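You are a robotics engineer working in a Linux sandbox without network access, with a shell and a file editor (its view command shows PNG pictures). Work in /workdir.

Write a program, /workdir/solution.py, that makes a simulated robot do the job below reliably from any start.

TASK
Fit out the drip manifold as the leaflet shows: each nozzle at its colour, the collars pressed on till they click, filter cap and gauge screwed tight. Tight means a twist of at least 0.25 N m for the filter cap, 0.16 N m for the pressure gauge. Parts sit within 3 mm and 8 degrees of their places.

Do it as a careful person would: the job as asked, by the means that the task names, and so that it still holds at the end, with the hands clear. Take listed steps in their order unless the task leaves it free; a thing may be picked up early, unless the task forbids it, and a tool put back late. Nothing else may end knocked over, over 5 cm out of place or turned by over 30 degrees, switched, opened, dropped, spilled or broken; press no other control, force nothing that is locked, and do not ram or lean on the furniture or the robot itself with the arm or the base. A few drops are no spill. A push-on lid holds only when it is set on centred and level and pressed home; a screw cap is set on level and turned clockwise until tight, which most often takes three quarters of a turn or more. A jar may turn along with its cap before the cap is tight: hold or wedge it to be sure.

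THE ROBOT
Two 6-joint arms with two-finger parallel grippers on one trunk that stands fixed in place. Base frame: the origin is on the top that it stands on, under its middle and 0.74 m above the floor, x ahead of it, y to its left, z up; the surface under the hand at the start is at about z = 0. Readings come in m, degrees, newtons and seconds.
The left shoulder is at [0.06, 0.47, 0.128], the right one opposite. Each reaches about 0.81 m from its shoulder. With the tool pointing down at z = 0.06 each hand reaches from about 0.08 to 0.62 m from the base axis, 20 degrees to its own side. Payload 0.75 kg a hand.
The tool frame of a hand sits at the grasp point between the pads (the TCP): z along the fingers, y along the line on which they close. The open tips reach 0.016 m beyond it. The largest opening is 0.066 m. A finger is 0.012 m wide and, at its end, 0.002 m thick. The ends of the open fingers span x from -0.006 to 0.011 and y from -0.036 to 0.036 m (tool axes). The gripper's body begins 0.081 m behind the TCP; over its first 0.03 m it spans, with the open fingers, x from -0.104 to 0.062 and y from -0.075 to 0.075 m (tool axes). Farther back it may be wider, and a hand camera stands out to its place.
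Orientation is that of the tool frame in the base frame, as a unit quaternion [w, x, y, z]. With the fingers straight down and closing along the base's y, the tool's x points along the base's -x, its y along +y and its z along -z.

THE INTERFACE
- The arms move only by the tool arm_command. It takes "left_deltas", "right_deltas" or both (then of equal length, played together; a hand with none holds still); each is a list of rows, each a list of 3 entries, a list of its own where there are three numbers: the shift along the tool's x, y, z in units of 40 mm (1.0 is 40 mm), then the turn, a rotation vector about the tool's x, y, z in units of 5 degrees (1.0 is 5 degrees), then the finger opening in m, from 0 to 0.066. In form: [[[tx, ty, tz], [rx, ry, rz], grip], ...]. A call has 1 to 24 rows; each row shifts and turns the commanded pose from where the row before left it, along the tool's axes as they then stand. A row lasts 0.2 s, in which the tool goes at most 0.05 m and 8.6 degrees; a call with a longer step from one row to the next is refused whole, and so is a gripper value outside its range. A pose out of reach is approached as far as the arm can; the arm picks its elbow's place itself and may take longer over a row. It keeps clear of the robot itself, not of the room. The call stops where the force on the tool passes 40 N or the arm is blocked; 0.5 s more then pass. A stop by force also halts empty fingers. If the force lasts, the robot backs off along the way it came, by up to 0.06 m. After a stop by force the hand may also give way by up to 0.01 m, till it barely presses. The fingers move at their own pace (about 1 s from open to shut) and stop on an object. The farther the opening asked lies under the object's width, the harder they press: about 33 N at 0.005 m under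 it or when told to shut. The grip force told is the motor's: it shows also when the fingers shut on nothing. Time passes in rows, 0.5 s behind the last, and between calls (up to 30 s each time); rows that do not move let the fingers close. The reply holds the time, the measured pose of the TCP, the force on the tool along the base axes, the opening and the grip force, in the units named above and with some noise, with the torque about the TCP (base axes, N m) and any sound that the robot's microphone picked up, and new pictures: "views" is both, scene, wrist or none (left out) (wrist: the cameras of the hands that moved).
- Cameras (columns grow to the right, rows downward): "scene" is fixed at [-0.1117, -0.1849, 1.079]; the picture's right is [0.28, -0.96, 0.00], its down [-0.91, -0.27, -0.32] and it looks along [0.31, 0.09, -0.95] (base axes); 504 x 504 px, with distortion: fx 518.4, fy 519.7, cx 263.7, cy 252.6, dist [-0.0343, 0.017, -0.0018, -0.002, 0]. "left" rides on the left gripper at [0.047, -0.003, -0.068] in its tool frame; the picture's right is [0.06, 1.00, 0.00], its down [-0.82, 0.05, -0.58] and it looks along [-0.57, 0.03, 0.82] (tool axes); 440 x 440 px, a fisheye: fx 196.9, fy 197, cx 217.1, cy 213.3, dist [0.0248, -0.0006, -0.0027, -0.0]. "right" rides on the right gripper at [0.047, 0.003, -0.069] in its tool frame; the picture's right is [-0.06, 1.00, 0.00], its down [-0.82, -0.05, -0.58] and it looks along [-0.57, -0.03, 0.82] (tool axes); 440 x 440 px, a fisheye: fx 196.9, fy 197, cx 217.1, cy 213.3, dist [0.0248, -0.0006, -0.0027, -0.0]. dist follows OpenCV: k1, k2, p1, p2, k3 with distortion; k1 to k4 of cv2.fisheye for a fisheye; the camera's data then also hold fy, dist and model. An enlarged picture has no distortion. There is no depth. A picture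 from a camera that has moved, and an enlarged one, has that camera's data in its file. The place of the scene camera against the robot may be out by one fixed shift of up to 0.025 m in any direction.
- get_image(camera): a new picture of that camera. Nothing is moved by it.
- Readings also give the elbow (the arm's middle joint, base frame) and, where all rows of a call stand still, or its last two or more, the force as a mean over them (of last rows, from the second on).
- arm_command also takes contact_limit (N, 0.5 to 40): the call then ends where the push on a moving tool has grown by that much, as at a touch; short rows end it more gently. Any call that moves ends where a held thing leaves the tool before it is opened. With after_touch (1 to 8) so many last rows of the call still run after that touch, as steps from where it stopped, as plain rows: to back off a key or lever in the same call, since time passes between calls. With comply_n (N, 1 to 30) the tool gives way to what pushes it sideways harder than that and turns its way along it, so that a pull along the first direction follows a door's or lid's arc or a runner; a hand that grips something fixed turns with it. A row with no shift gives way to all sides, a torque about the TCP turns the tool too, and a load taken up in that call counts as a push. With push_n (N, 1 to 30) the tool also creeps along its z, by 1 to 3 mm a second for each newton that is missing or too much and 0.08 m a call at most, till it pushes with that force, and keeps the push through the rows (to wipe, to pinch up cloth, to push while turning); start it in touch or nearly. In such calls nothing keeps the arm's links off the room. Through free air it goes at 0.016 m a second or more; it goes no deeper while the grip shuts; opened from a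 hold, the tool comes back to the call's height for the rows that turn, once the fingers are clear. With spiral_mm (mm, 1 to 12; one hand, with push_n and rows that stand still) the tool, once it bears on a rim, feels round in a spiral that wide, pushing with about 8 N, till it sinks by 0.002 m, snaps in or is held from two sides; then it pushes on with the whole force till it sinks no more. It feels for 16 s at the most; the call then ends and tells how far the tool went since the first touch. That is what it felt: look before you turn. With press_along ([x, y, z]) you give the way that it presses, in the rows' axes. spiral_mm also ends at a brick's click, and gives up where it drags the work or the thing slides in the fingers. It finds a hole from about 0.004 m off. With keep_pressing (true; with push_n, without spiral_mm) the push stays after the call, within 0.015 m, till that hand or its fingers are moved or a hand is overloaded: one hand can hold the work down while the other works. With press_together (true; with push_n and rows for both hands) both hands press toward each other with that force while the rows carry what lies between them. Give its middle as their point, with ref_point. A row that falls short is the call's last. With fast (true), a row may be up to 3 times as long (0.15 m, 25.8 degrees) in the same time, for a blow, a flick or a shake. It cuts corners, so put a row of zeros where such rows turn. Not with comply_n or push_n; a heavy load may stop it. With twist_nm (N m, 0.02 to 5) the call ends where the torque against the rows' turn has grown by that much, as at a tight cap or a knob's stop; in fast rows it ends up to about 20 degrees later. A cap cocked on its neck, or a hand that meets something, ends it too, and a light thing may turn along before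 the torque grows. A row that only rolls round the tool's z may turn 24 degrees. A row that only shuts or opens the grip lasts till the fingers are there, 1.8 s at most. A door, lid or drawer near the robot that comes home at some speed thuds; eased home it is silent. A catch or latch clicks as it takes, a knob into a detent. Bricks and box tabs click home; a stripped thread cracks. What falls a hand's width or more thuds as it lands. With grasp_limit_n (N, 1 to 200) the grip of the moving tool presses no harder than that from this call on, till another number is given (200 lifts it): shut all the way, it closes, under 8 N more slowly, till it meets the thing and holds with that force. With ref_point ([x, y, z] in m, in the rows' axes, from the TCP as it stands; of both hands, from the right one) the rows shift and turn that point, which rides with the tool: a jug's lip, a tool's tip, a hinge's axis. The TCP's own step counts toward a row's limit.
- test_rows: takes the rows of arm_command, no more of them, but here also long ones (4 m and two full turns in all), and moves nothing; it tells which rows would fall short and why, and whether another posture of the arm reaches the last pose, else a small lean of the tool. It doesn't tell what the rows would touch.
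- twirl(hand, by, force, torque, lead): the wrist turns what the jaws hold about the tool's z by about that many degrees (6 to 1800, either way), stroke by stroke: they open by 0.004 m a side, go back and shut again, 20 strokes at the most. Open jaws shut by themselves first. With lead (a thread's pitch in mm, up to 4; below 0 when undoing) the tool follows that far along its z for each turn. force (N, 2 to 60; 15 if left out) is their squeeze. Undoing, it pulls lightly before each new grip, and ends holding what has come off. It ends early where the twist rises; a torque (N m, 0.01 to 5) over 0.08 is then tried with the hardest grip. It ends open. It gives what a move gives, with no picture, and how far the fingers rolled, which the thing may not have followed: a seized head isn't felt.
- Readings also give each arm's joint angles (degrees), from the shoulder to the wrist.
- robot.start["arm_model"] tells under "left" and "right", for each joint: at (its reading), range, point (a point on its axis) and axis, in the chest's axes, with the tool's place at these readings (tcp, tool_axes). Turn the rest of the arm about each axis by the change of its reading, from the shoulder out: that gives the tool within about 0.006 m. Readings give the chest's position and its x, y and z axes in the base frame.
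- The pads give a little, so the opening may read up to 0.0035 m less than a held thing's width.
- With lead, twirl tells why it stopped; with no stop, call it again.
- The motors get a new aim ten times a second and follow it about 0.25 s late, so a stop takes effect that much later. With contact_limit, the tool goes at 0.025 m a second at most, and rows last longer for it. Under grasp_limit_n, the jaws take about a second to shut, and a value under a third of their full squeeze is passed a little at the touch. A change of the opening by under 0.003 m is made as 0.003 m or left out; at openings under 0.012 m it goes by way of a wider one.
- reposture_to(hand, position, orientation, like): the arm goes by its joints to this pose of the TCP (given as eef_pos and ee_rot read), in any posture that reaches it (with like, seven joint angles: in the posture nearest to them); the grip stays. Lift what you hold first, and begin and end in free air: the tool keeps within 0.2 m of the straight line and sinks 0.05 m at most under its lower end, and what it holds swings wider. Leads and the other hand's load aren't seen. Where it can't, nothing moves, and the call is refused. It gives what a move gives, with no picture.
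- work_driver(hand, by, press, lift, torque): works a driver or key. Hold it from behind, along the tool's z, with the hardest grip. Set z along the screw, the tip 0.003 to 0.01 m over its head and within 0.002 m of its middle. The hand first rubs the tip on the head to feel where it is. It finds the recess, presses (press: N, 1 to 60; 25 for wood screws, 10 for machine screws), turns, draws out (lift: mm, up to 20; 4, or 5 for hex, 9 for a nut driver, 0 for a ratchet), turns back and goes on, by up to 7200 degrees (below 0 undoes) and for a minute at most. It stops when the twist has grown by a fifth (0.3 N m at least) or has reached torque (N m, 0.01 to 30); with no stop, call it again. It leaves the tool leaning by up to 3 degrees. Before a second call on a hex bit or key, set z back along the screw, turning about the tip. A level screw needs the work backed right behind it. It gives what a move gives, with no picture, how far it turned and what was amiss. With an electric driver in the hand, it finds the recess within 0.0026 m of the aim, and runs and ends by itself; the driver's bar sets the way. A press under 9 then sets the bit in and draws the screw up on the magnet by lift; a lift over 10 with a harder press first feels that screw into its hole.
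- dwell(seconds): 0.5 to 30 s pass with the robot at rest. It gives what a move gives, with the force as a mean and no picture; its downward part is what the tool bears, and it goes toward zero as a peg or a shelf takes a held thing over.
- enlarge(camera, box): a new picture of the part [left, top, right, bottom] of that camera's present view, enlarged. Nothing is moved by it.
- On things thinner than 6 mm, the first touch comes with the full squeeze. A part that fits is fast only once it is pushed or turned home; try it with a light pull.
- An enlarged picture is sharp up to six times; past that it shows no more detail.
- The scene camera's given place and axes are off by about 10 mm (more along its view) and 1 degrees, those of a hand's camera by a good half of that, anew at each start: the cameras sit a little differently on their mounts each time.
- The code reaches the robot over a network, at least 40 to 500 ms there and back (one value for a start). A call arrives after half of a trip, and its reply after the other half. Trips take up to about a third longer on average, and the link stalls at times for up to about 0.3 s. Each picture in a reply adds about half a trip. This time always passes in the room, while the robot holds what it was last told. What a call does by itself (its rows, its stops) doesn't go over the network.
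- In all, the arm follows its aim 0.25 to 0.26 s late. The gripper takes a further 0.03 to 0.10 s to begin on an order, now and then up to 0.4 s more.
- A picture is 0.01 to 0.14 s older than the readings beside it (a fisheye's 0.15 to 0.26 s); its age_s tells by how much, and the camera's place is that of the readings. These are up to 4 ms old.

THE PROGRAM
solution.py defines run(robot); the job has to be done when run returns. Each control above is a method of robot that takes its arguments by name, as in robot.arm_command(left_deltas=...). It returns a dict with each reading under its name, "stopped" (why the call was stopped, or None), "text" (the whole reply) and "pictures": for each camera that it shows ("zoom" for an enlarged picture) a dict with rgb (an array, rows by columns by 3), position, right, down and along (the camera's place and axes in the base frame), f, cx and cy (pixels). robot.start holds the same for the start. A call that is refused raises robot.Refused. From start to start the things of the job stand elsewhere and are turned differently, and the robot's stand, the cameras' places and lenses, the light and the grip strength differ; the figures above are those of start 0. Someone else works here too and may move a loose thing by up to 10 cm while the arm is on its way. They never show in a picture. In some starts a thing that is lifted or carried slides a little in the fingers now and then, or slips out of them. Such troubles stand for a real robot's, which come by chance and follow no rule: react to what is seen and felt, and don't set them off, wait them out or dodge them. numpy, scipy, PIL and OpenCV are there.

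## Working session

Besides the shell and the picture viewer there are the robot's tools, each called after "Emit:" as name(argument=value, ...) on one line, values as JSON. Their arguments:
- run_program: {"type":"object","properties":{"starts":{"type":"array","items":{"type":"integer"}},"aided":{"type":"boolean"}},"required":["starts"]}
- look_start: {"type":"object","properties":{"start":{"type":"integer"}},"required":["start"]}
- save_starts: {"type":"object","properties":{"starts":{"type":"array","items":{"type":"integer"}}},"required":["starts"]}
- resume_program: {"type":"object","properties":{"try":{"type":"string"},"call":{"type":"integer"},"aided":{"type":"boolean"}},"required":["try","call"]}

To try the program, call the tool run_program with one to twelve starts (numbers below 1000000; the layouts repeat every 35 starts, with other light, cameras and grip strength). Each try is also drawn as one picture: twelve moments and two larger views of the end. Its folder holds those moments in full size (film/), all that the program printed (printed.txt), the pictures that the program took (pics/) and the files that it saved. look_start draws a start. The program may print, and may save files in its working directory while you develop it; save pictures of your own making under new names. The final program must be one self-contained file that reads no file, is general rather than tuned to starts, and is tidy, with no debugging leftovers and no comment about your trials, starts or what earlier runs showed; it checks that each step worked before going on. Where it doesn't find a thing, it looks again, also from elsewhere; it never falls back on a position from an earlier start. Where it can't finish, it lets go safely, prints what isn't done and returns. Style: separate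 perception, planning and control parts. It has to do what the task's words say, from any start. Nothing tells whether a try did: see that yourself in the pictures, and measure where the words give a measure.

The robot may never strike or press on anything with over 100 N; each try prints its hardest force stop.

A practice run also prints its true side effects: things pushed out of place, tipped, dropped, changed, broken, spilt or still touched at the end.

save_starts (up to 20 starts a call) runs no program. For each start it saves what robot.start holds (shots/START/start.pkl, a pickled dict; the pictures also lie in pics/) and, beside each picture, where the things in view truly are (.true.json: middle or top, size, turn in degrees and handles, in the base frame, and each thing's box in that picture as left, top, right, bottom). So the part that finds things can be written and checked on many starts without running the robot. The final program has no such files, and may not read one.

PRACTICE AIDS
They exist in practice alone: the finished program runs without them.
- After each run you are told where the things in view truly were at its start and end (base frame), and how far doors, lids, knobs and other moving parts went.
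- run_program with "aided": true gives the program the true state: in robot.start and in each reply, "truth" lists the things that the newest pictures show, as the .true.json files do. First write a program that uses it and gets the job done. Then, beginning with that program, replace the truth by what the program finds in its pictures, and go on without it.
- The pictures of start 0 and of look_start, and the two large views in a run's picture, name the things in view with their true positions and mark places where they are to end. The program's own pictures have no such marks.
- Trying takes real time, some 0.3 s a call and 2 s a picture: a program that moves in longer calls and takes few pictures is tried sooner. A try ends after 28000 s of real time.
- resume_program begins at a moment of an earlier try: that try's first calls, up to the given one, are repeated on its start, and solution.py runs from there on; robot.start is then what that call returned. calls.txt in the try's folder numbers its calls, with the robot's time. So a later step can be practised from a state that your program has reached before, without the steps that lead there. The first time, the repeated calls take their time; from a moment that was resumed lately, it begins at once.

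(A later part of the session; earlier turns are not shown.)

```bash
cd /workdir && cat src/f_plan.py src/f_grasp.py
```

```text
# ----------------------------------------------------------------------------
# Planning: keeping clear of things
# ----------------------------------------------------------------------------

class Solid:
    """A box about the origin of a pose, grown by a radius in its x and y."""

    def __init__(self, pose, half, radius=0.0):
        self.pose, self.half, self.radius = pose, np.array(half, float), radius


def box(frame, x, y, z):
    """A box from its spans, in mm, in a frame."""
    spans = np.array([x, y, z], float) * MM
    return Solid(frame @ Pose(spans.mean(1)), np.ptp(spans, axis=1) / 2)


def post(frame, radius, low, high):
    """A cylinder, in mm, about the z of a frame."""
    return Solid(frame @ at(z=(low + high) / 2), [0, 0, (high - low) / 2 * MM], radius * MM)


class Obstacles:
    def __init__(self, solids):
        backs = [solid.pose.inv for solid in solids]
        self.turns, self.shifts = np.array([b.R.T for b in backs]), np.array([b.p for b in backs])[:, None]
        self.halves = np.array([solid.half for solid in solids])[:, None]
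        self.radii = np.array([solid.radius for solid in solids])[:, None]

    def _distances(self, points, which):
        over = np.abs(points @ self.turns[which] + self.shifts[which]) - self.halves[which]

        def joined(a, b):
            return np.hypot(np.maximum(a, 0), np.maximum(b, 0)) + np.minimum(np.maximum(a, b), 0)
        return joined(joined(over[..., 0], over[..., 1]) - self.radii[which], over[..., 2])

    def clearance(self, balls, enough=0.04):
        """The least gap between the solids and some balls, which are rows of x, y, z and radius."""
        middle = balls[:, :3].mean(0)
        size = (np.linalg.norm(balls[:, :3] - middle, axis=1) + balls[:, 3]).max()
        near = np.flatnonzero(self._distances(middle[None], slice(None))[:, 0] < size + enough)
        return min(enough, (self._distances(balls[:, :3], near) - balls[:, 3]).min()) if len(near) else enough


def balls_along(a, b, radius):
    count = int(np.ceil(np.linalg.norm(np.subtract(b, a)) / (0.8 * radius))) + 1
    return np.c_[np.linspace(a, b, count), np.full(count, radius)]


# Behind the fingers: the rail, the wrist, the hand's camera and the housing opposite to it.
HAND_BALLS = np.vstack([balls_along((x, -68, -93), (x, 68, -93), 20) for x in (-13, 13)]
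                       + [balls_along((0, 0, -115), (0, 0, -200), 44), balls_along((52, 0, -74), (28, 0, -84), 17)]
                       + [balls_along((x, -9, z), (x, 9, z), 24) for x, z in ((-60, -112), (-86, -102), (-84, -128))]) * MM
NO_LOAD = np.zeros((0, 4))
CRUISE = 0.085                  # no loose part is as tall as this


class Body:
    """An arm as balls, with its fingers at some opening and with what it carries (balls in the tool's frame)."""

    def __init__(self, linkage, gap, load=NO_LOAD):
        self.linkage = linkage
        skin = np.vstack([finger_points(gap, side) for side in (-1, 1)])
        carriages = [balls_along((-12 * MM, y, -0.067), (12 * MM, y, -0.067), 17 * MM)
                     for y in np.array([-1, 1]) * (gap / 2 + 14 * MM)]
        self.hand = np.vstack([np.c_[skin, np.zeros(len(skin))], HAND_BALLS, load] + carriages)

    def hand_clearance(self, tool, obstacles):
        return obstacles.clearance(np.c_[tool(self.hand[:, :3]), self.hand[:, 3]])

    def clearance(self, q, obstacles):
        tool, (shoulder, _, elbow, wrist, _, _), _ = self.linkage.frames(q)
        corner = shoulder + about("z", self.linkage.sign * q[0]) @ about("y", q[1]) @ (UPPER_ARM * UP)
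        links = np.vstack([balls_along(0.55 * shoulder + 0.45 * corner, corner, 0.03), balls_along(elbow, wrist, 0.042)])
        return min(self.hand_clearance(tool, obstacles), obstacles.clearance(links))


def within_limits(q, spare=2 * DEG):
    return q is not None and bool(np.all((q > JOINT_LOW + spare) & (q < JOINT_HIGH - spare)))


def joint_line(linkage, a, b, step):
    """Joint angles from just after a to b, so close that no part of the hand goes much more than a step."""
    move = linkage.forward(a).step_to(linkage.forward(b))
    length = max(np.linalg.norm(move[:3]), 0.5 * np.abs(b - a)[:2].max(), 0.2 * np.abs(b - a)[2:5].max(), 0.12 * abs(b - a)[5])
    return list(np.linspace(a, b, int(np.ceil(length / step)) + 1)[1:])


def plan_route(body, start, goal, obstacles, margin=0.02):
    """Corner points, in joint angles, of a clear way from start to goal; None where none is found."""
    linkage = body.linkage
    ends = [(linkage.forward(q).p, body.clearance(q, obstacles)) for q in (start, goal)]

    def clear(a, b):
        for q in joint_line(linkage, a, b, 0.015):
            place = linkage.forward(q).p
            needed = min([margin] + [gap - 1.5 * MM + 0.15 * np.linalg.norm(place - end) for end, gap in ends])
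            if body.clearance(q, obstacles) < needed:
                return False
        return True

    def raised(q, rise, outward=0.0):
        tool = linkage.forward(q)
        lifted = linkage.inverse(tool.shifted(rise * UP + outward * unit((tool.p - linkage.shoulder) * [1, 1, 0])))
        return lifted if within_limits(lifted) and np.abs(lifted - q).max() < 1.2 else None

    def options():
        yield []
        for rise in (0.04, 0.08, 0.13):
            yield [raised((start + goal) / 2, rise)]
            for outward in (0.0, -0.04, 0.05):
                first, last = raised(start, rise, outward), raised(goal, rise, outward)
                yield from ([first], [last], [first, last])
        chance = np.random.default_rng(0)
        for _ in range(120):
            yield [raised(start + share * (goal - start), chance.uniform(0.02, 0.2), chance.uniform(-0.12, 0.12))
                   for share in np.sort(chance.uniform(0, 1, 2)) ** chance.choice([0.3, 1, 3])]

    for corners in options():
        if all(corner is not None for corner in corners):
            route = [start] + corners + [goal]
            if all(clear(a, b) for a, b in zip(route, route[1:])):
                return route
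    return None


def plan_high_route(body, start, goal, obstacles, margin):
    """A clear way that rises above any loose part, seen or not, before it goes across."""
    linkage, stops = body.linkage, [start]
    if level_distance(linkage.forward(start).p, linkage.forward(goal).p) > 0.04:
        for q in (start, goal):
            tool = linkage.forward(q)
            rise = CRUISE - (tool(body.hand[:, :3])[:, 2] - body.hand[:, 3]).min()
            lifted = linkage.inverse(tool.shifted(rise * UP))
            if rise > 0.005 and within_limits(lifted) and np.abs(lifted - q).max() < 1 and body.clearance(lifted, obstacles) > 0.008:
                stops.append(lifted)
    legs = [plan_route(body, a, b, obstacles, margin) for a, b in zip(stops, stops[1:] + [goal])]
    if any(leg is None for leg in legs):
        return plan_route(body, start, goal, obstacles, margin / 2)
    return [start] + [q for leg in legs for q in leg[1:]]


def timed(linkage, route, pace):
    """One set of joint angles for each row along a route, easing in and out; pace is metres a row."""
    dense = np.array([route[0]] + [q for a, b in zip(route, route[1:]) for q in joint_line(linkage, a, b, pace / 8)])
    rows = int(np.ceil(len(dense) / 8)) + 2
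    speed = np.minimum(1, np.minimum(np.arange(1, rows + 1) / 2.5, np.arange(rows, 0, -1) / 3.5))
    return [dense[i] for i in np.round(np.cumsum(speed) / speed.sum() * (len(dense) - 1)).astype(int)]


TABLE = box(Pose(), (-900, 1500), (-1200, 1200), (-100, 0))


def room_solids(bench):
    """The camera's pole, the arms' feet, and the wall with its rack beside the bench."""
    solids = [post(Pose(), 55, 0, 110), box(Pose(), (-300, 30), (-35, 35), (0, 900))]
    for y in (-470, 470):
        solids += [post(at(60, y), 108, 0, 14), post(at(60, y), 78, 0, 90)]
    if bench is not None:
        solids += [box(bench, (-900, 900), (-700, -540), (0, 900)), box(bench, (-900, -325), (-700, -459), (146, 384))]
    return solids


def manifold_solids(bench):
    stud, housing = bench @ at(y=STUD_Y), bench @ at(y=HOUSING_Y)
    return ([box(bench, (-54, 54), (-165, 305), (0, 17)), box(bench, (-17, 17), (-146, 315), (16, 52)),
             post(stud, 11.5, 40, 66), post(stud, 5, 60, STUD_TOP), post(housing, 27, 16, SHOULDER),
             post(housing, 21, 70, NECK_TOP)]
            + [post(bench @ at(y=y), radius, 40, top) for y in OUTLET_Y for radius, top in ((14.5, 64.7), (11.1, OUTLET_TOP))])


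def leaflet_solids(leaflet, bench):
    """The leaflet with its prop; till it has been seen, all the room where it may stand."""
    frame, half = (leaflet, 214) if leaflet is not None else (bench @ at(170, 90), 290)
    return [box(frame @ LEAFLET_LEAN, (-3, 90), (-half, half), (0, 300)), box(frame, (40, 230), (-half, half), (0, 90))]


def thing_solids(things):
    return [post(thing.pose, *bulk) for thing in things for bulk in thing.kind.bulk]


def in_sight(eye, point, solids):
    """Whether the line from an eye to a point passes all the solids."""
    return Obstacles(solids).clearance(balls_along(0.85 * eye + 0.15 * point, point, 4 * MM)) > 0


# ----------------------------------------------------------------------------
# Planning: looks, grasps and ways of setting down
# ----------------------------------------------------------------------------

YAWS = np.arange(-180, 180, 10) * DEG
LEANS = np.arange(-168, 181, 12) * DEG        # of the tool against a part's axis


def posture_cost(q, last):
    """Stretched arms and joints near their ends are less exact, and long ways take time."""
    room = np.minimum(q - JOINT_LOW, JOINT_HIGH - q)
    return (np.maximum(0, 1 - room / (15 * DEG)).sum() + 2 * max(0, 1 - q[2] / (60 * DEG)) + 0.3 * abs(q[3])
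            + 0.1 * np.abs(q - last).sum())


def slant_cost(angle):
    return (angle / (35 * DEG)) ** 2


def shun_cost(tool, shunned):
    """What has failed once is tried from another side the next time."""
    return sum(3.0 for other in shunned
               if level_distance(tool.p, other.p) < 0.03 and np.linalg.norm(tool.step_to(other)[3:]) < 35 * DEG)


def rate_poses(body, tools, obstacles, last, least):
    """The cost of working at a row of tool poses, or None where one is out of reach or too close to something."""
    joints, gap = [body.linkage.inverse(tool) for tool in tools], 1.0
    if not all(within_limits(q, 4 * DEG) for q in joints) or np.ptp(joints, axis=0).max() > 0.8:
        return None
    for q in joints:
        gap = min(gap, body.clearance(q, obstacles))
        if gap < least:
            return None
    return posture_cost(joints[0], last) + 3 * max(0, 1 - gap / 0.012) ** 2


def cheapest(options):
    """The one of least cost among (cost, ...) tuples and Nones, or None."""
    return min(filter(None, options), key=lambda option: option[0], default=None)


def plan_look(linkage, mount, sight, point, distance, obstacles, last):
    """The tool pose, as (cost, pose), for a steep view with a point at some distance on a line of sight of its camera."""
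    body, found = Body(linkage, OPEN), []
    for lean in np.array([-15, 0, 15, 30]) * DEG:
        for yaw in YAWS[::2]:
            axes = tool_axes(yaw, lean)
            way = axes @ mount.R @ sight
            tool = Pose(point - distance * way - axes @ mount.p, axes)
            cost = rate_poses(body, [tool], obstacles, last, 0.025)
            if cost is not None:
                found.append((cost + 3 * angle_between(way, -UP), tool))
    return cheapest(found)


def load_balls(kind, held):
    """A part, at a pose in the tool's frame, as balls."""
    rim = np.array([(np.cos(a), np.sin(a), 0) for a in np.arange(10) * np.pi / 5])
    points = np.vstack([rim * radius + UP * z for radius, low, high in kind.bulk for z in (low, high)]) * MM
    return np.c_[held(points), np.zeros(len(points))]


def level_frame(pose):
    """A part's frame with a level y; one that stands nearly on end is taken to do so."""
    if abs(pose.axis[2]) > np.cos(5 * DEG):
        return pose_along(pose.p, np.sign(pose.axis[2]) * UP)
    return aligned(pose, np.cross(UP, pose.axis))


def grasp_pose(kind, yaw, lean):
    """The tool's pose in a part's frame. Parts that are screwed on lie on the tool's own axis."""
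    pad = PAD * [0 if kind in SCREWED and lean == 0 else 1, 0, 1] + [0, kind.aside, -3.5 * MM * abs(np.sin(lean))]
    from_end, from_side = kind.grips
    axes = tool_axes(yaw, lean)
    return Pose(UP * (from_side + (from_end - from_side) * np.cos(lean)) - axes @ pad, axes)


class Grasp:
    """The tool's pose in a part's level frame, the fingers' opening, and how far back they are clear of the part."""

    def __init__(self, pose, opening, back):
        self.pose, self.opening, self.back = pose, opening, back


def plan_grasp(linkage, thing, lean, obstacles, last, shunned):
    """The best grasp with a given lean, as (cost, Grasp), or None."""
    kind, frame, found = thing.kind, level_frame(thing.pose), []
    for spare in (0.014, 0.008):
        opening = min(kind.width + spare, OPEN)
        body = Body(linkage, opening)
        for yaw in YAWS:
            pose = grasp_pose(kind, yaw, lean)
            tool = frame @ pose
            if abs(tool.R[2, 1]) > 0.2 or tool.axis[2] > -0.3:
                continue
            back = TIP - pose.inv(kind.skin)[:, 2].min() + 0.008
            row = [tool, tool @ Pose(-back / 2 * UP), tool @ Pose(-(back + 0.015) * UP), tool.shifted(0.03 * UP)]
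            cost = rate_poses(body, row, obstacles, last, 1.2 * MM)
            if cost is not None:
                cost += slant_cost(angle_between(tool.axis, -UP)) + 6 * abs(tool.R[2, 1]) + shun_cost(tool, shunned)
                found.append((cost + 80 * (0.014 - spare), Grasp(pose, opening, back)))
    return cheapest(found)


class Goal:
    """Where a part may be put: any of some poses, come at from a rise above. For a screw the wrist needs room to turn."""

    def __init__(self, poses, rise, winding=False):
        self.poses, self.rise, self.winding = poses, rise, winding
        self.tilt = angle_between(poses[0].axis, UP)


def seat_goal(seat, bench):
    place = seat.pose(bench, seat.landing)
    return Goal([place @ Pose(R=about("z", yaw)) for yaw in YAWS], seat.gates[0] - seat.landing + 0.02, seat.twist is not None)


def table_goal(kind, spot, rest, headings=YAWS):
    tilt, height = rest
    poses = [kind.resting(spot + UP * height, tilt, heading) for heading in headings]
    return Goal(poses + [pose @ Pose(R=about("z", np.pi)) for pose in poses if tilt], 0.025)


def plan_placing(linkage, kind, held, goal, obstacles, last, shunned=()):
    """The best of a goal's poses for a held part, as (cost, pose), or None."""
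    body, found = Body(linkage, min(kind.width + 0.008, OPEN)), []
    for pose in goal.poses:
        tool = pose @ held.inv
        if abs(tool.R[2, 1]) > 0.25:
            continue
        row = [tool, tool.shifted(goal.rise / 2 * UP), tool.shifted((goal.rise + 0.01) * UP)]
        cost = rate_poses(body, row, obstacles, last, 0.8 * MM)
        if cost is not None and not (goal.winding and linkage.sign * linkage.inverse(tool)[5] > 0):
            found.append((cost + slant_cost(angle_between(tool.axis, -UP)) + shun_cost(tool, shunned), pose))
    return cheapest(found)


def plan_move(linkage, thing, goal, here, there, last, shunned):
    """The best grasp that lets a thing be taken among the obstacles here and put at a goal among those there."""
    def least(lean):
        return slant_cost(thing.tilt - abs(lean)) + slant_cost(goal.tilt - abs(lean))

    best = None
    for lean in [0.0] if goal.winding else sorted(LEANS, key=least):
        if max(abs(thing.tilt - abs(lean)), abs(goal.tilt - abs(lean))) > 86 * DEG or best and least(lean) + 1.5 > best[0]:
            continue
        grasp = plan_grasp(linkage, thing, lean, here, last, shunned)
        placing = grasp and plan_placing(linkage, thing.kind, grasp_pose(thing.kind, 0, lean).inv, goal, there, last)
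        if placing:
            best = cheapest([best, (grasp[0] + placing[0], grasp[1])])
    return best
```

```bash
cd /workdir && cat src/d_models.py src/e_parts.py src/dev.py
```

```text
# ----------------------------------------------------------------------------
# What the things look like (sizes in mm)
# ----------------------------------------------------------------------------

def at(x=0.0, y=0.0, z=0.0):
    return Pose(np.array([x, y, z]) * MM)


# The manifold's frame lies on the table under its pipe, between outlets 3 and 4; y runs toward the filter.
PLATE = 16.3
NOZZLE_COLOURS = ("red", "yellow", "green")
OUTLET_Y = 115.0 - 46.0 * np.arange(6)
STUD_Y, HOUSING_Y = 177.8, 254.4
LABEL_FIELDS = np.array([(-40.1, y, PLATE) for y in OUTLET_Y]) * MM

OUTLET_TOP, STUD_TOP, SHOULDER, NECK_TOP = 73.7, 76.2, 75.6, 92.3
OUTLETS = [Lathe([(11, 42), (11, 55.6), (14.5, 55.6), (14.5, 64.7), (11, 64.7), (11, OUTLET_TOP), (6.12, OUTLET_TOP),
                  (5.1, 72.7), (5.1, 52), (0, 52)], rims=[2, 3, 5, 6, 7], walls=[2, 4], pose=at(y=y), around=40)
           for y in OUTLET_Y]
STUD = Lathe([(11, 50), (11, 66.1), (4.95, 66.1), (4.95, 75), (4, STUD_TOP), (0, STUD_TOP)], rims=[1, 2, 4],
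             walls=[0, 2], pose=at(y=STUD_Y))
HOUSING = Lathe([(23.8, PLATE), (23.8, 54.8), (26.7, 54.8), (26.7, SHOULDER), (20.8, SHOULDER), (20.8, NECK_TOP),
                 (16.95, NECK_TOP), (15.7, 91.1), (15.7, 54), (0, 54)], rims=[0, 2, 3, 5, 6, 7], walls=[0, 2, 4],
                pose=at(y=HOUSING_Y), around=64)
PIPE = Lathe([(0, -142), (16.4, -142), (16.4, 235), (0, 235)], rims=[], walls=[1],
             pose=Pose([0, 0, 35.7 * MM], about("x", -np.pi / 2)))


def manifold_shape():
    corners = [(-53.6, -164.8, PLATE), (53.6, -164.8, PLATE), (53.6, 305.1, PLATE), (-53.6, 305.1, PLATE)]
    label = [((-27.7, -140.3, PLATE), (-27.7, 140.3, PLATE))]
    label += [((-53, y, PLATE), (-27.7, y, PLATE)) for y in (-140.3, 140.3)]
    for y in OUTLET_Y:
        label += [((x, y - 16, PLATE), (x, y + 16, PLATE)) for x in (-49.55, -30.7)]
        label += [((-46.5, y + end, PLATE), (-33.7, y + end, PLATE)) for end in (-18.75, 18.75)]
    return Shape(Lines(list(zip(corners, np.roll(corners, 1, 0))), 12), Lines(label, 3.5), *OUTLETS, STUD, HOUSING, PIPE)


MANIFOLD = manifold_shape()


def frame_lines(width, depth, z=0.0, spacing=6):
    corners = np.array([(-1, -1, 0), (1, -1, 0), (1, 1, 0), (-1, 1, 0)]) * [width / 2, depth / 2, 0] + [0, 0, z]
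    return Lines(list(zip(corners, np.roll(corners, 1, 0))), spacing)


BLOCK_TOP = 16.0
BLOCK = Shape(frame_lines(122, 89, BLOCK_TOP, 4),
              *[Lathe([(5.3, BLOCK_TOP), (5.3, 3)], rims=[0], walls=[], pose=at(x, y), around=16)
                for x in (-41, 0, 41) for y in (-25, 25)])
LEAFLET_LEAN = Pose(R=about("y", 25 * DEG))         # its frame lies in the middle of its lower edge


def leaflet_shape(height):
    low, high = (LEAFLET_LEAN([[0, -212, z], [0, 212, z]]) for z in (0, height))
    return Shape(Lines([low, (low[0], high[0]), (low[1], high[1])], 5))


class Kind:
    """A sort of part. Its frame lies in the middle of its foot, with z up its axis.

    bulk: cylinders (radius, low, high) that enclose it. tints: its colours, which cover at least the share tinted of
    it. rests: the ways in which it comes to lie, each a tilt in degrees and the height of its middle; stopovers:
    those of them in which it can be set down. The fingertips take it aside of its axis, where it is width thick, with
    squeeze newtons; grips are the heights for that when they come from its end and from its side.
    """

    def __init__(self, name, lathe, bulk, tints, tinted, rests, stopovers, width, grips, squeeze, aside=0.0):
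        self.name, self.shape, self.bulk, self.tints, self.tinted = name, Shape(lathe), bulk, tints, tinted
        self.rests = [(tilt * DEG, height * MM) for tilt, height in rests]
        self.stopovers = [self.rests[i] for i in stopovers]
        self.width, self.grips, self.squeeze, self.aside = width * MM, np.array(grips) * MM, squeeze, aside * MM
        self.radius, self.height = lathe.profile.max(0)
        self.middle = UP * self.height / 2
        self.size = np.hypot(self.radius, self.height / 2)
        self.skin = np.vstack([lathe.circle[::4] * r + UP * z for a, b in zip(lathe.profile, lathe.profile[1:])
                               for r, z in np.linspace(a, b, int(np.linalg.norm(b - a) / (3 * MM)) + 3)[1:-1]])

    def tints_of(self, colour):
        return [colour] if colour else self.tints

    def resting(self, middle, tilt, heading=0.0):
        axes = about("z", heading) @ about("y", tilt)
        return Pose(middle - axes @ self.middle, axes)


SCREEN = Kind("filter screen",
              Lathe([(0, 0), (13.95, 0), (15.45, 2.4), (15.45, 9), (14.85, 9), (14.85, 53.6), (15.45, 53.6), (15.45, 59.5),
                     (13.95, 62), (0, 62)], rims=[1, 2, 3, 6, 7, 8], walls=[2, 4, 6]),
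              bulk=[(15.5, 0, 62)], tints=["orange"], tinted=0.08, rests=[(0, 31), (90, 15.4)], stopovers=[0, 1],
              width=30.5, grips=(48, 50), squeeze=15)
RING = Kind("sealing ring",
            Lathe([(22.6, 0), (27, 0), (27, 5), (21.4, 5), (21.4, 1.5), (22.6, 0)], rims=[1, 2, 3, 4], walls=[1], around=64),
            bulk=[(27, 0, 5)], tints=["coral"], tinted=0.5, rests=[(0, 18.5), (0, 2.5), (20, 14)], stopovers=[1],
            width=5.6, grips=(1, 1), squeeze=10, aside=24.2)
CAP = Kind("filter cap",
           Lathe([(0, 40), (22, 40), (22, 0), (27, 0), (27, 39.3), (26, 43.4), (15, 46.4), (0, 48)], rims=[2, 3, 5],
                 walls=[3, 4], around=64),
           bulk=[(27.5, 0, 48)], tints=["blue"], tinted=0.3, rests=[(0, 24), (90, 27), (180, 24)], stopovers=[0, 1],
           width=54, grips=(24, 22), squeeze=20)
GAUGE = Kind("pressure gauge",
             Lathe([(0, 9), (6.3, 9), (6.3, 0), (11, 0), (11, 18), (21, 18), (21, 33), (19.7, 34.2), (0, 34.2)],
                   rims=[2, 3, 5, 6, 7], walls=[3, 5], around=56),
             bulk=[(11, 0, 18), (21, 18, 34)], tints=["white", "grey"], tinted=0.4,
             rests=[(0, 17), (0, 25), (62, 18), (90, 21), (180, 17)], stopovers=[0, 2],
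             width=42, grips=(21, 26), squeeze=20)
NOZZLE = Kind("nozzle",
              Lathe([(0, 0), (3.6, 0), (4.85, 1.5), (4.85, 13), (10.5, 13), (10.5, 16), (6.05, 16), (6.05, 35), (2.9, 39.2),
                     (2.9, 44), (4, 44), (2.45, 52), (0, 52)], rims=[1, 4, 5, 10, 11], walls=[2, 4, 6, 7, 8, 10], around=40),
              bulk=[(5, 0, 13), (10.5, 13, 16), (6, 16, 37), (4, 37, 52)], tints=NOZZLE_COLOURS, tinted=0.5,
              rests=[(0, 27), (102, 8), (66, 15)], stopovers=[1], width=12, grips=(19, 26), squeeze=25)
COLLAR = Kind("lock collar",
              Lathe([(11.5, 0), (14.97, 0), (14.97, 16), (6.45, 16), (6.45, 13.2), (11.5, 13.2), (11.5, 0)],
                    rims=[0, 1, 2, 3], walls=[1]),
              bulk=[(15, 0, 16)], tints=["grey"], tinted=0.5, rests=[(0, 8), (180, 8), (90, 15)], stopovers=[0, 2],
              width=30, grips=(5, 8.5), squeeze=25)
KINDS = (RING, CAP, SCREEN, NOZZLE, COLLAR, GAUGE)
SCREWED = (CAP, GAUGE)
PITCH = 3 * MM


class Thing:
    """One part, and where it was last seen. Only nozzles have a colour."""

    def __init__(self, kind, pose, colour=None):
        self.kind, self.pose, self.colour = kind, pose, colour

    @property
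    def middle(self):
        return self.pose(self.kind.middle)

    @property
    def tilt(self):
        return angle_between(self.pose.axis, UP)


class Seat:
    """The place of one part on the manifold. Its heights are those of the part's foot.

    gates: where the part has to be well centred on its way down. landing: where it is to come to rest, before it is
    pressed or turned on to home. twist: the torque, in N m, that makes a screwed part tight.
    """

    def __init__(self, kind, y, gates, landing, home, colour=None, twist=None):
        self.kind, self.y, self.colour, self.twist = kind, y, colour, twist
        self.gates, self.landing, self.home = np.array(gates) * MM, landing * MM, home * MM
        self.name = f"{colour or ''} {kind.name}".strip()
        if y in OUTLET_Y:
            self.name += f" at outlet {list(OUTLET_Y).index(y) + 1}"

    def pose(self, bench, height):
        return bench @ Pose([0, self.y * MM, height])


def leaflet_steps(colours):
    """The steps of the leaflet in their order; within a step the order is free."""
    return [[Seat(SCREEN, HOUSING_Y, [NECK_TOP], 54, 54)],
            [Seat(RING, HOUSING_Y, [116], 106.5, SHOULDER)],
            [Seat(CAP, HOUSING_Y, [116, NECK_TOP], 89.3, 80.5, twist=0.25)],
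            [Seat(GAUGE, STUD_Y, [STUD_TOP], 70.6, 66.1, twist=0.16)],
            [Seat(NOZZLE, y, [OUTLET_TOP], 60.7, 60.7, colour) for y, colour in zip(OUTLET_Y, colours)],
            [Seat(COLLAR, y, [113, 98], 66.5, 64.8) for y in OUTLET_Y]]


# Cuts through a finger, in the tool's frame: z, least and most x, least and most y beyond half the gap.
FINGER = np.array([[16.5, -1.3, 8.7, 0, 1.7], [-17, -13.3, 15.3, 3.3, 16.7], [-45, -23.4, 21, 6.1, 25], [-58, -28, 24, 7.4, 26]])


def finger_points(gap, side, step=6.0):
    """Points on the skin of one finger."""
    points = []
    for z in np.linspace(FINGER[0, 0], FINGER[-1, 0], int(np.ptp(FINGER[:, 0]) / step) + 1):
        x0, x1, y0, y1 = (np.interp(-z, -FINGER[:, 0], column) for column in FINGER[:, 1:].T)
        points += [(x, side * (y + gap / 2 / MM), z) for y in (y0, y1) for x in np.linspace(x0, x1, int((x1 - x0) / 12) + 2)]
    return np.array(points) * MM


def fingers_shape(gap):
    half, sides = gap / 2 / MM, (-1, 1)
    tips = [((8.66, s * half, 16.6), (-1.32, s * half, 16.6)) for s in sides]
    inner = [((-1.32, s * half, 16.6), (-16.92, s * (half + 4.3), -27)) for s in sides]
    outer = [((8.66, s * (half + 1.68), 16.6), (15.34, s * (half + 16.72), -17)) for s in sides]
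    return Shape(Lines(tips, 0.8), Lines(inner, 2.2), Lines(outer, 1.6))


# ----------------------------------------------------------------------------
# Perception: the loose parts, the leaflet and the nozzle block
# ----------------------------------------------------------------------------

def from_above(view, reach=300):
    """The same picture as a camera looking straight down would take it, with a pixel for each mm on the table."""
    focal, grid = view.pose.p[2] / MM, np.arange(-reach, reach + 1.0)
    axes = np.array([[0.0, -1, 0], [-1, 0, 0], [0, 0, -1]])
    pixels = view.pixels(np.dstack([*np.meshgrid(grid, grid), np.full((len(grid),) * 2, focal)]) @ axes @ view.pose.R)
    rgb = cv2.remap(view.rgb, pixels.astype(np.float32), None, cv2.INTER_CUBIC)
    above = View(dict(rgb=rgb, position=view.pose.p, right=axes[0], down=axes[1], along=axes[2], f=focal, cx=reach, cy=reach))
    above.hidden = ~view.shows(pixels)
    return above


def tint(view, name):
    """How much each pixel looks like a colour; grey and white are told from the table by their lack of warmth."""
    if name in COLOURS:
        return has_colour(view.hsv, name).astype(np.float32)
    hue, saturation, value = np.moveaxis(view.hsv, -1, 0)
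    warmth = np.log((view.smooth[..., 0] + 6) / (view.smooth[..., 2] + 6))
    wood = (np.abs(hue - 33) < 15) & (np.abs(saturation - 0.28) < 0.18) & ~view.hidden
    usual = np.median(warmth[wood]) if wood.sum() > 500 else 0.28
    grey = np.clip((usual - 0.08 - warmth) / 0.12, 0, 1) * (saturation < 0.45)
    return (grey * (value ** 2 if name == "white" else 1)).astype(np.float32)


def spots(above, kind, colour):
    """Where a colour stands out in a patch of about a kind's size: (strength, pixel) for each such place."""
    mask, seen = tint(above, colour), (~above.hidden).astype(np.float32)
    size = {NOZZLE: 6, RING: 20}.get(kind, 0.6 * kind.radius / MM)
    inner, outer = (cv2.GaussianBlur(mask * seen, (0, 0), s) / (cv2.GaussianBlur(seen, (0, 0), s) + 0.05) for s in (size, 2.2 * size))
    response = (inner - outer) * seen
    least = 0.04 if kind is RING else 0.12
    rows, columns = np.nonzero((response >= cv2.dilate(response, disc(size + 4))) & (response > least))
    return [(response[row, column] / least, np.array([column, row], float)) for row, column in zip(rows, columns)]


def colour_share(view, thing, blockers):
    """The share of a part's visible skin that shows its colours."""
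    kind, pose = thing.kind, thing.pose
    points = kind.skin[~kind.shape.hides(pose.inv(view.pose.p), kind.skin)]
    for other, place in blockers:
        points = points[~other.hides(place.inv(view.pose.p), place.inv(pose(points)))]
    pixels = view.project(pose(points))
    pixels = pixels[view.shows(pixels)].round().astype(int)
    tinted = np.max([tint(view, name) for name in kind.tints_of(thing.colour)], axis=0)
    return float(tinted[pixels[:, 1], pixels[:, 0]].mean()) if len(pixels) > 5 else 0.0


def best_fit(view, kind, guesses, reach, blockers=(), tries=3):
    """The best fit of a part from some guesses, each a pose and its information, which may be a reach off in the picture."""
    starts = []
    for guess, information in guesses:
        scale = view.scale_at(guess(kind.middle))
        swung, score = shifted_to_edges(view, kind.shape, guess, min(reach * scale, 120), blockers, max(1.5, round(scale / 2500)))
        shift, ray = swung(kind.middle) - guess(kind.middle), unit(swung(kind.middle) - view.pose.p)
        pull = information[:3, :3] @ ray
        starts.append((score, guess.shifted(shift - ray * (pull @ shift) / (pull @ ray)), guess, information))
    fits = [fit_shape([view], kind.shape, start, information, (11, 8, 5, 3, 2.5, 2), blockers, guess, inner)
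            for _, start, guess, information in sorted(starts, key=lambda start: -start[0])[:tries] for inner in (2.5, 99)]
    return max(fits, key=lambda fit: fit.support * min(1, fit.count / 30))


def first_good_fit(view, kind, likely, others, reach, blockers):
    """Fits the likely guesses, and the others only where those leave a doubt."""
    fit = best_fit(view, kind, likely, reach, blockers, 2)
    if fit.support < 0.7 and others:
        other = best_fit(view, kind, others, reach, blockers, 5)
        if other.support > fit.support + 0.04:
            return other
    return fit


def resting_guess(pose):
    level = abs(pose.axis[2]) > 0.997
    if level:
        pose = pose_along(pose.p, np.sign(pose.axis[2]) * UP)
    return pose, spread([0.02, 0.02, 0.0025 if level else 0.004], 0.7 * DEG if level else 10 * DEG)


def recognise(view, kind, colour, eye, point, floors, blockers, last=None):
    """The part that a close picture shows where the ray from eye saw its colour at a point, or None.

    floors: the heights of what it may rest on. last: its pose at the last look, if it has been seen before.
    """
    guesses = [resting_guess(kind.resting(eye + (point - eye) * (floor + height - eye[2]) / (point[2] - eye[2]), tilt, heading * DEG))
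               for floor in floors for tilt, height in kind.rests for heading in range(0, 360, 15 if np.sin(tilt) > 0.1 else 360)]
    likely = [guess for guess in guesses if guess[0].axis[2] > 0.997] if last is None else [resting_guess(last)]
    fit = first_good_fit(view, kind, likely, guesses, 0.018, blockers)
    thing = Thing(kind, fit.pose, colour)
    note("recognise", kind.name, fit.support, fit.count, colour_share(view, thing, blockers), thing.middle / MM, thing.tilt / DEG)  #DEV
    if fit.support < 0.52 or fit.count < 30 or colour_share(view, thing, blockers) < kind.tinted:
        return None
    if kind is SCREEN and thing.tilt > 120 * DEG:
        thing.pose = kind.resting(thing.middle, 0)
    return thing


def find_held(view, kind, taken):
    """The pose of a held part in the tool's frame, given how it was taken; None where it is not seen."""
    axes = np.kron(np.eye(2), view.tool.R)
    information = axes @ spread([4 * MM, 1.5 * MM, 4 * MM], np.array([3, 8, 3]) * DEG) @ axes.T
    pad = Pose(PAD)
    slid = [(view.tool @ pad @ Pose(R=about("y", angle * DEG)) @ pad.inv @ taken @ at(z=slide), information)
            for angle in range(-48, 49, 12) for slide in (-8, -4, 0, 4)]
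    fit = first_good_fit(view, kind, [(view.tool @ taken, information)], slid, 0.004, ())
    note("held", fit.support, fit.count, taken.step_to(aligned(view.tool.inv @ fit.pose, [0, 1, 0])) / np.repeat([MM, DEG], 3))  #DEV
    return aligned(view.tool.inv @ fit.pose, [0, 1, 0]) if fit.support > 0.42 and fit.count > 25 else None


def find_bench(view, bench, blockers):
    """The manifold's frame, shifted to agree with a close picture of a part of it."""
    fit = fit_shape([view], MANIFOLD, bench, spread([2 * MM, 2 * MM, 1 * MM], 0.01 * DEG), (14, 10, 7, 5, 3, 2), blockers)
    note("bench", fit.support, fit.count, (fit.pose.p - bench.p) / MM)  #DEV
    return fit.pose if fit.support > 0.35 and fit.count > 40 else bench


def find_on_seat(view, seat, bench, blockers):
    """The pose of a part that was left on its seat, at home or stuck above it; None where it is not seen there."""
    kind, information = seat.kind, spread([1.5 * MM, 1.5 * MM, 2.5 * MM], 4 * DEG)
    others = [seat.pose(bench, seat.home + rise * MM) for rise in (3, 6, 9, 13, 17, 22)]
    if kind in (RING, COLLAR):
        others += [kind.resting(seat.pose(bench, seat.home + rise * MM).p, tilt * DEG, heading * DEG)
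                   for rise, tilt in ((12, 18), (20, 18), (7, 9)) for heading in range(0, 360, 30)]
    fit = first_good_fit(view, kind, [(seat.pose(bench, seat.home), information)], [(pose, information) for pose in others],
                         0.0015, blockers)
    note("on seat", fit.support, fit.count, seat.pose(bench, seat.home).step_to(fit.pose) / np.repeat([MM, DEG], 3))  #DEV
    return fit.pose if fit.support > 0.42 and fit.count > 25 else None


def find_block(above):
    """The best fit of the nozzle block to a view from above."""
    found = []
    for yaw in np.arange(0, 180, 4) * DEG:
        guess = Pose(above.pose.p * [1, 1, 0], about("z", yaw))
        outline = Outline(above.unmasked(), BLOCK, above.pose.inv @ guess)
        shift, score = best_shift(above, outline, 230, 2.0, 1000)
        middle = above.at_height(above.project(guess(UP * BLOCK_TOP * MM)) + shift, BLOCK_TOP * MM)
        found.append((score, Pose(middle * [1, 1, 0], guess.R)))
    flat = spread([0.01, 0.01, 0.001], [0.2 * DEG, 0.2 * DEG, 5 * DEG])
    fit = max((fit_shape([above], BLOCK, pose, flat, (4, 3, 2)) for _, pose in sorted(found, key=lambda item: -item[0])[:4]),
              key=lambda fit: fit.support)
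    note("block", fit.support, fit.count, fit.pose.p / MM)  #DEV
    fit.support *= min(1, fit.count / 180)
    return fit


def find_leaflet(views, bench):
    """The leaflet's frame, by a search over the places behind the manifold and a fit; None where it is not seen."""
    shape, best = leaflet_shape(200), (0.0, bench)
    points, tangents, _ = shape.edges(None)
    shifts = np.array([(x, y, 0) for x in np.arange(120, 290, 5) for y in np.arange(-80, 260, 6)]) * MM
    for yaw in np.arange(-12, 13, 2) * DEG:
        axes = bench.R @ about("z", yaw)
        places, score = bench(shifts)[:, None] + points[::3] @ axes.T, 0
        for view in views:
            pixels = view.project(places)
            along = unit(view.project(places[len(places) // 2] + 1e-3 * tangents[::3] @ axes.T) - pixels[len(places) // 2])
            field = cv2.remap(view.grain(2.5), pixels.astype(np.float32), None, cv2.INTER_NEAREST)
            score = score + (field * np.c_[along[:, 1] ** 2 - along[:, 0] ** 2, -2 * along.prod(1)]).sum((1, 2))
        best = max(best, (score.max(), Pose(bench(shifts[score.argmax()]), axes)), key=lambda item: item[0])
    fit = fit_shape(views, shape, best[1], spread([0.01, 0.01, 0.002], [0.3 * DEG, 2 * DEG, 3 * DEG]), (5, 4, 3, 2))
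    note("leaflet", fit.support, fit.count, bench.inv(fit.pose.p) / MM)  #DEV
    return Pose(fit.pose.p * [1, 1, 0], fit.pose.R) if fit.support > 0.35 else None


# ---------------- development only ----------------
import pickle, time, traceback
np.set_printoptions(precision=2,suppress=True,linewidth=250)
TRACE=[]; RB=[None]
def note(*a):
    rb=RB[0]; f=lambda x: f'{x:.2f}' if isinstance(x,(float,np.floating)) else str([round(float(y),2) for y in x]) if isinstance(x,list) and x and isinstance(x[0],float) else str(x)
    line=(f'[{len(rb.log)-1}] ' if rb else '')+' '.join(f(x) for x in a); TRACE.append(line)
    if rb is None: _print(line)
_print=print
def print(*a,**k):
    if RB[0] is None: return _print(*a,**k)
    note('>>',*a)
    if not str(a[0]).startswith('Fitted'): _print(f'[{len(RB[0].log)-1}]',str(a[0])[:130])
def snapshot(cell):
    P=lambda p:p and (p.p,p.R); T=lambda L:[(KINDS.index(t.kind),P(t.pose),t.colour) for t in L]
    return dict(bench=P(cell.bench),leaflet=P(cell.leaflet),block=P(cell.block),loose=T(cell.loose),fitted=T(cell.fitted),active=cell.active and cell.active.side,
                arms={a.side:(a.offsets,P(a.mount),P(a.told_mount),a.linkage.shoulder) for a in cell.arms},aims={a.side:(a.aim,a.opening) for a in cell.arms})
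def survey_note(cell,steps):
    note('survey',len(cell.loose),'missing',[(k.name,c) for k,c in cell.missing(sum(steps,[]))],''.join(s.colour[0] for s in steps[4]),'block',cell.block is not None,'leaflet',cell.leaflet is not None)
    if RB[0]: RB[0].extra['colours']=[s.colour for s in steps[4]]
class Log:
    def __init__(s,robot): s.r=robot; s.log=[]; s.start=robot.start; s.Refused=robot.Refused; s.extra={'states':{}}; s.add('start',{},robot.start)
    def add(s,n,k,r):
        d={a:b for a,b in r.items() if a!='pictures'}
        d['pictures']={c:{a:b for a,b in p.items() if a!='rgb'} for c,p in (r.get('pictures') or {}).items()}
        s.log.append((n,k,d))
    def __getattr__(s,n):
        def f(**k):
            r=getattr(s.r,n)(**k); s.add(n,k,r); return r
        return f
CELL=[None]; _init=Cell.__init__; _one=Fitter.handle_one; _run=run
def _cell_init(s,robot): _init(s,robot); CELL[0]=s
def _handle(s,seats):
    if RB[0]: RB[0].extra['states'][len(RB[0].log)-1]=snapshot(s.cell)
    return _one(s,seats)
Cell.__init__=_cell_init; Fitter.handle_one=_handle
def logged(robot,body):
    rb=RB[0]=Log(robot); t=time.process_time()
    try: body(rb)
    except Exception: note(traceback.format_exc()); _print(traceback.format_exc()[-500:])
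    finally:
        if CELL[0] is not None and CELL[0].bench is not None: rb.extra.update(snapshot(CELL[0]))
        note('cpu',time.process_time()-t)
        pickle.dump(rb.log,open('log.pkl','wb')); pickle.dump(rb.extra,open('extra.pkl','wb')); open('trace.txt','w').write('\n'.join(TRACE)+'\n')
def run(robot): logged(robot,_run)
def restore(rb,run,call):
    """cell and steps as they were at the start of a handle_one of an earlier run"""
    d='/workdir/runs/'+run; L=pickle.load(open(d+'/log.pkl','rb')); E=pickle.load(open(d+'/extra.pkl','rb')); X=E['states'][call]; Q=lambda p:p and Pose(*p)
    pics={h:dict(L[0][2]['pictures'][h],rgb=np.zeros((440,440,3),np.uint8)) for h in('left','right')}
    rb.start={**L[0][2],**rb.start,'pictures':pics}; rb.log=[]; rb.add('start',{},rb.start); rb.extra['colours']=E['colours']
    c=Cell(rb); c.bench,c.leaflet,c.block=Q(X['bench']),Q(X['leaflet']),Q(X['block'])
    c.link.call('dwell',seconds=0.5)
    c.loose,c.fitted=([Thing(KINDS[k],Q(p),col) for k,p,col in X[n]] for n in('loose','fitted'))
    for a in c.arms:
        o,m,t,a.linkage.shoulder=X['arms'][a.side]; a.offsets,a.mount,a.told_mount=o,Q(m),Q(t); a.aim,a.opening=X['aims'][a.side]
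        if a.side==X['active']: c.active=a
    steps=[[s for s in st if not any(t.kind is s.kind and abs(c.bench.inv(t.pose.p)[1]-s.y*MM)<.01 for t in c.fitted)] for st in leaflet_steps(E['colours'])]
    return c,steps
```

```bash
cd /workdir && ls runs | tail -5 && cat tools/r3.py tools/r2.py && grep -n -B8 -A12 "pick miss.*-9.09" runs/022_start3/trace.txt | cut -c1-260
```

```text
021_start14
021_start16
021_start7
022_start2
022_start3
import pickle,sys
L=pickle.load(open(f'/workdir/runs/{sys.argv[1]}/log.pkl','rb')); h=sys.argv[2]
for i in range(int(sys.argv[3]),int(sys.argv[4])+1):
    n,k,d=L[i]
    if h+'_eef_pos' in d: print(i,n,len(k.get(h+'_deltas',[])),d['clock'],d[h+'_eef_pos'],d[h+'_joint angles'],d[h+'_elbow'],d[h+'_wrist_force'],d[h+'_finger_gap'],d[h+'_gripper_force'],[x for x in d if 'leant' in x or 'hardest' in x],d.get('hardest press of base, trunk or arm so far',''))
    else: print(i,n)
exec(open('al.py').read())
R=Run('021_start7'); c=R.cell; KN={k.name:k for k in KINDS}
for a in c.arms: a.offsets=a.offsets*0; a.linkage.shoulder=a.nominal.shoulder
for s in map(int,sys.argv[1:]):
    T={}
    for f in glob.glob(f'../shots/{s}/pics/*.true.json'):
        j=json.load(open(f))
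        for t in (j if isinstance(j,list) else j.get('things',j)): T[(t['name'],tuple(t['centre']))]=t
    c.bench=Pose([.26,-.142,0] if s in(11,16) else [.312,-.091,0]); c.leaflet=c.bench@at(187,125 if s==14 else 70); c.block=c.bench@Pose([.004,-.264,0],about('z',np.pi/2)) if s in(7,14,19) else None
    c.loose=[]; c.fitted=[]; c.active=None
    for (n,X),t in T.items():
        k=KN.get(n,NOZZLE if n.endswith('nozzle') else None)
        if k:
            X=np.array(X); h=t['yaw']*DEG
            if 60<t['tilt']<70 and k is NOZZLE: h=np.pi/2
            c.loose.append(Thing(k,k.resting(X,t['tilt']*DEG*(t['tilt']>5),h),n.split()[0] if k is NOZZLE else None))
    F=Fitter(c); out=[]
    for seats in leaflet_steps('green red red yellow green yellow'.split()):
        for _ in range(len(seats)+3):
            if not seats: break
            t0=time.time()
            try: th,seat,goal,(cost,g,arm)=F.choose(seats)
            except Exception as e: out.append(f'FAIL({e})'); break
            c.active=arm; lean=turn_vector(tool_axes(0).T@aligned(g.pose.inv,[0,1,0]).inv.R)[1]
            out.append(f"{th.kind.name.split()[-1][:3]}{arm.side[0].upper()}{-lean/DEG:.0f}"+(f"T{th.tilt/DEG:.0f}" if th.tilt>.1 else '')+(f"c{cost:.0f}" if cost>5 else '')+('RELAY' if seat is None else '')+(f't{time.time()-t0:.0f}' if time.time()-t0>3 else ''))
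            if seat: c.loose.remove(th); th.pose=seat.pose(c.bench,seat.home); c.fitted.append(th); seats.remove(seat)
            else: th.pose=goal.poses[0]
    print(s,' '.join(out),flush=True)
44-[130] gap 5.50 11.3
45-[133] held 0.63 106 [ 0.18  0.65  2.32 -3.19 -1.16 -0.04]
46-[133] bench 0.82 115 [ 0.37 -0.21  0.55]
47-[142] sink 11.2(0.5,0) 6.9(0.3,-0) 3.7(0.1,0) -0.4(0.6,0)
48-[145] on seat 0.71 93 [-0.35  0.36  1.45 -0.72 -0.39  0.01]
49-[145] >> Fitted: sealing ring
50-[145] == filter cap left [135.21 317.04  23.52] 0.09 lean 0.00
51-[147] recognise filter cap 0.90 119 0.73 [135.84 320.66  23.84] 0.15
52:[150] pick miss [ 0.25 -0.28 -9.09] [ 63. -26. 151.  -0.  54. 125.]
53-[152] gap 52.50 18.2
54-[155] held 0.83 100 [-0.63 -0.08 -0.04  0.23 -0.14  0.  ]
55-[155] bench 0.87 79 [-0.19  0.23  0.46]
56-[163] sink 6.8(0.7,-0) 3.4(0.8,0) 0.4(0.6,2)
57-[164] press 4 [-0.9  3.1 12.2] [311.64 161.09  90.11]
58-[166] stroke 279.85 [ 0.24 -0.07  0.04] [ 1.8 -1.1 -6.1] [  1.     0.44 121.19]
59-[174] stroke 579.49 [-0.02  0.    0.02] [ 2.1 -2.9 -1.4] [  1.49   0.42 120.46]
60-[185] stroke 877.83 [-0.02 -0.02  0.06] [ 2.1 -1.4 -2.5] [  1.26   0.58 116.76]
61-[191] !! None stopped in row 12 (left hand): the torque grew by the amount asked; the commanded pose is now the measured one
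62-[191] stroke 1088.89 [ 0.    0.04 -0.04] [-1.3  3.3  6.3] [  1.73   2.71 114.35]
63-[201] tighten [0.01 0.07 0.33 0.54]
64-[204] on seat 0.83 118 [-0.27 -0.25 -0.4  -0.53  0.46  0.  ]
```

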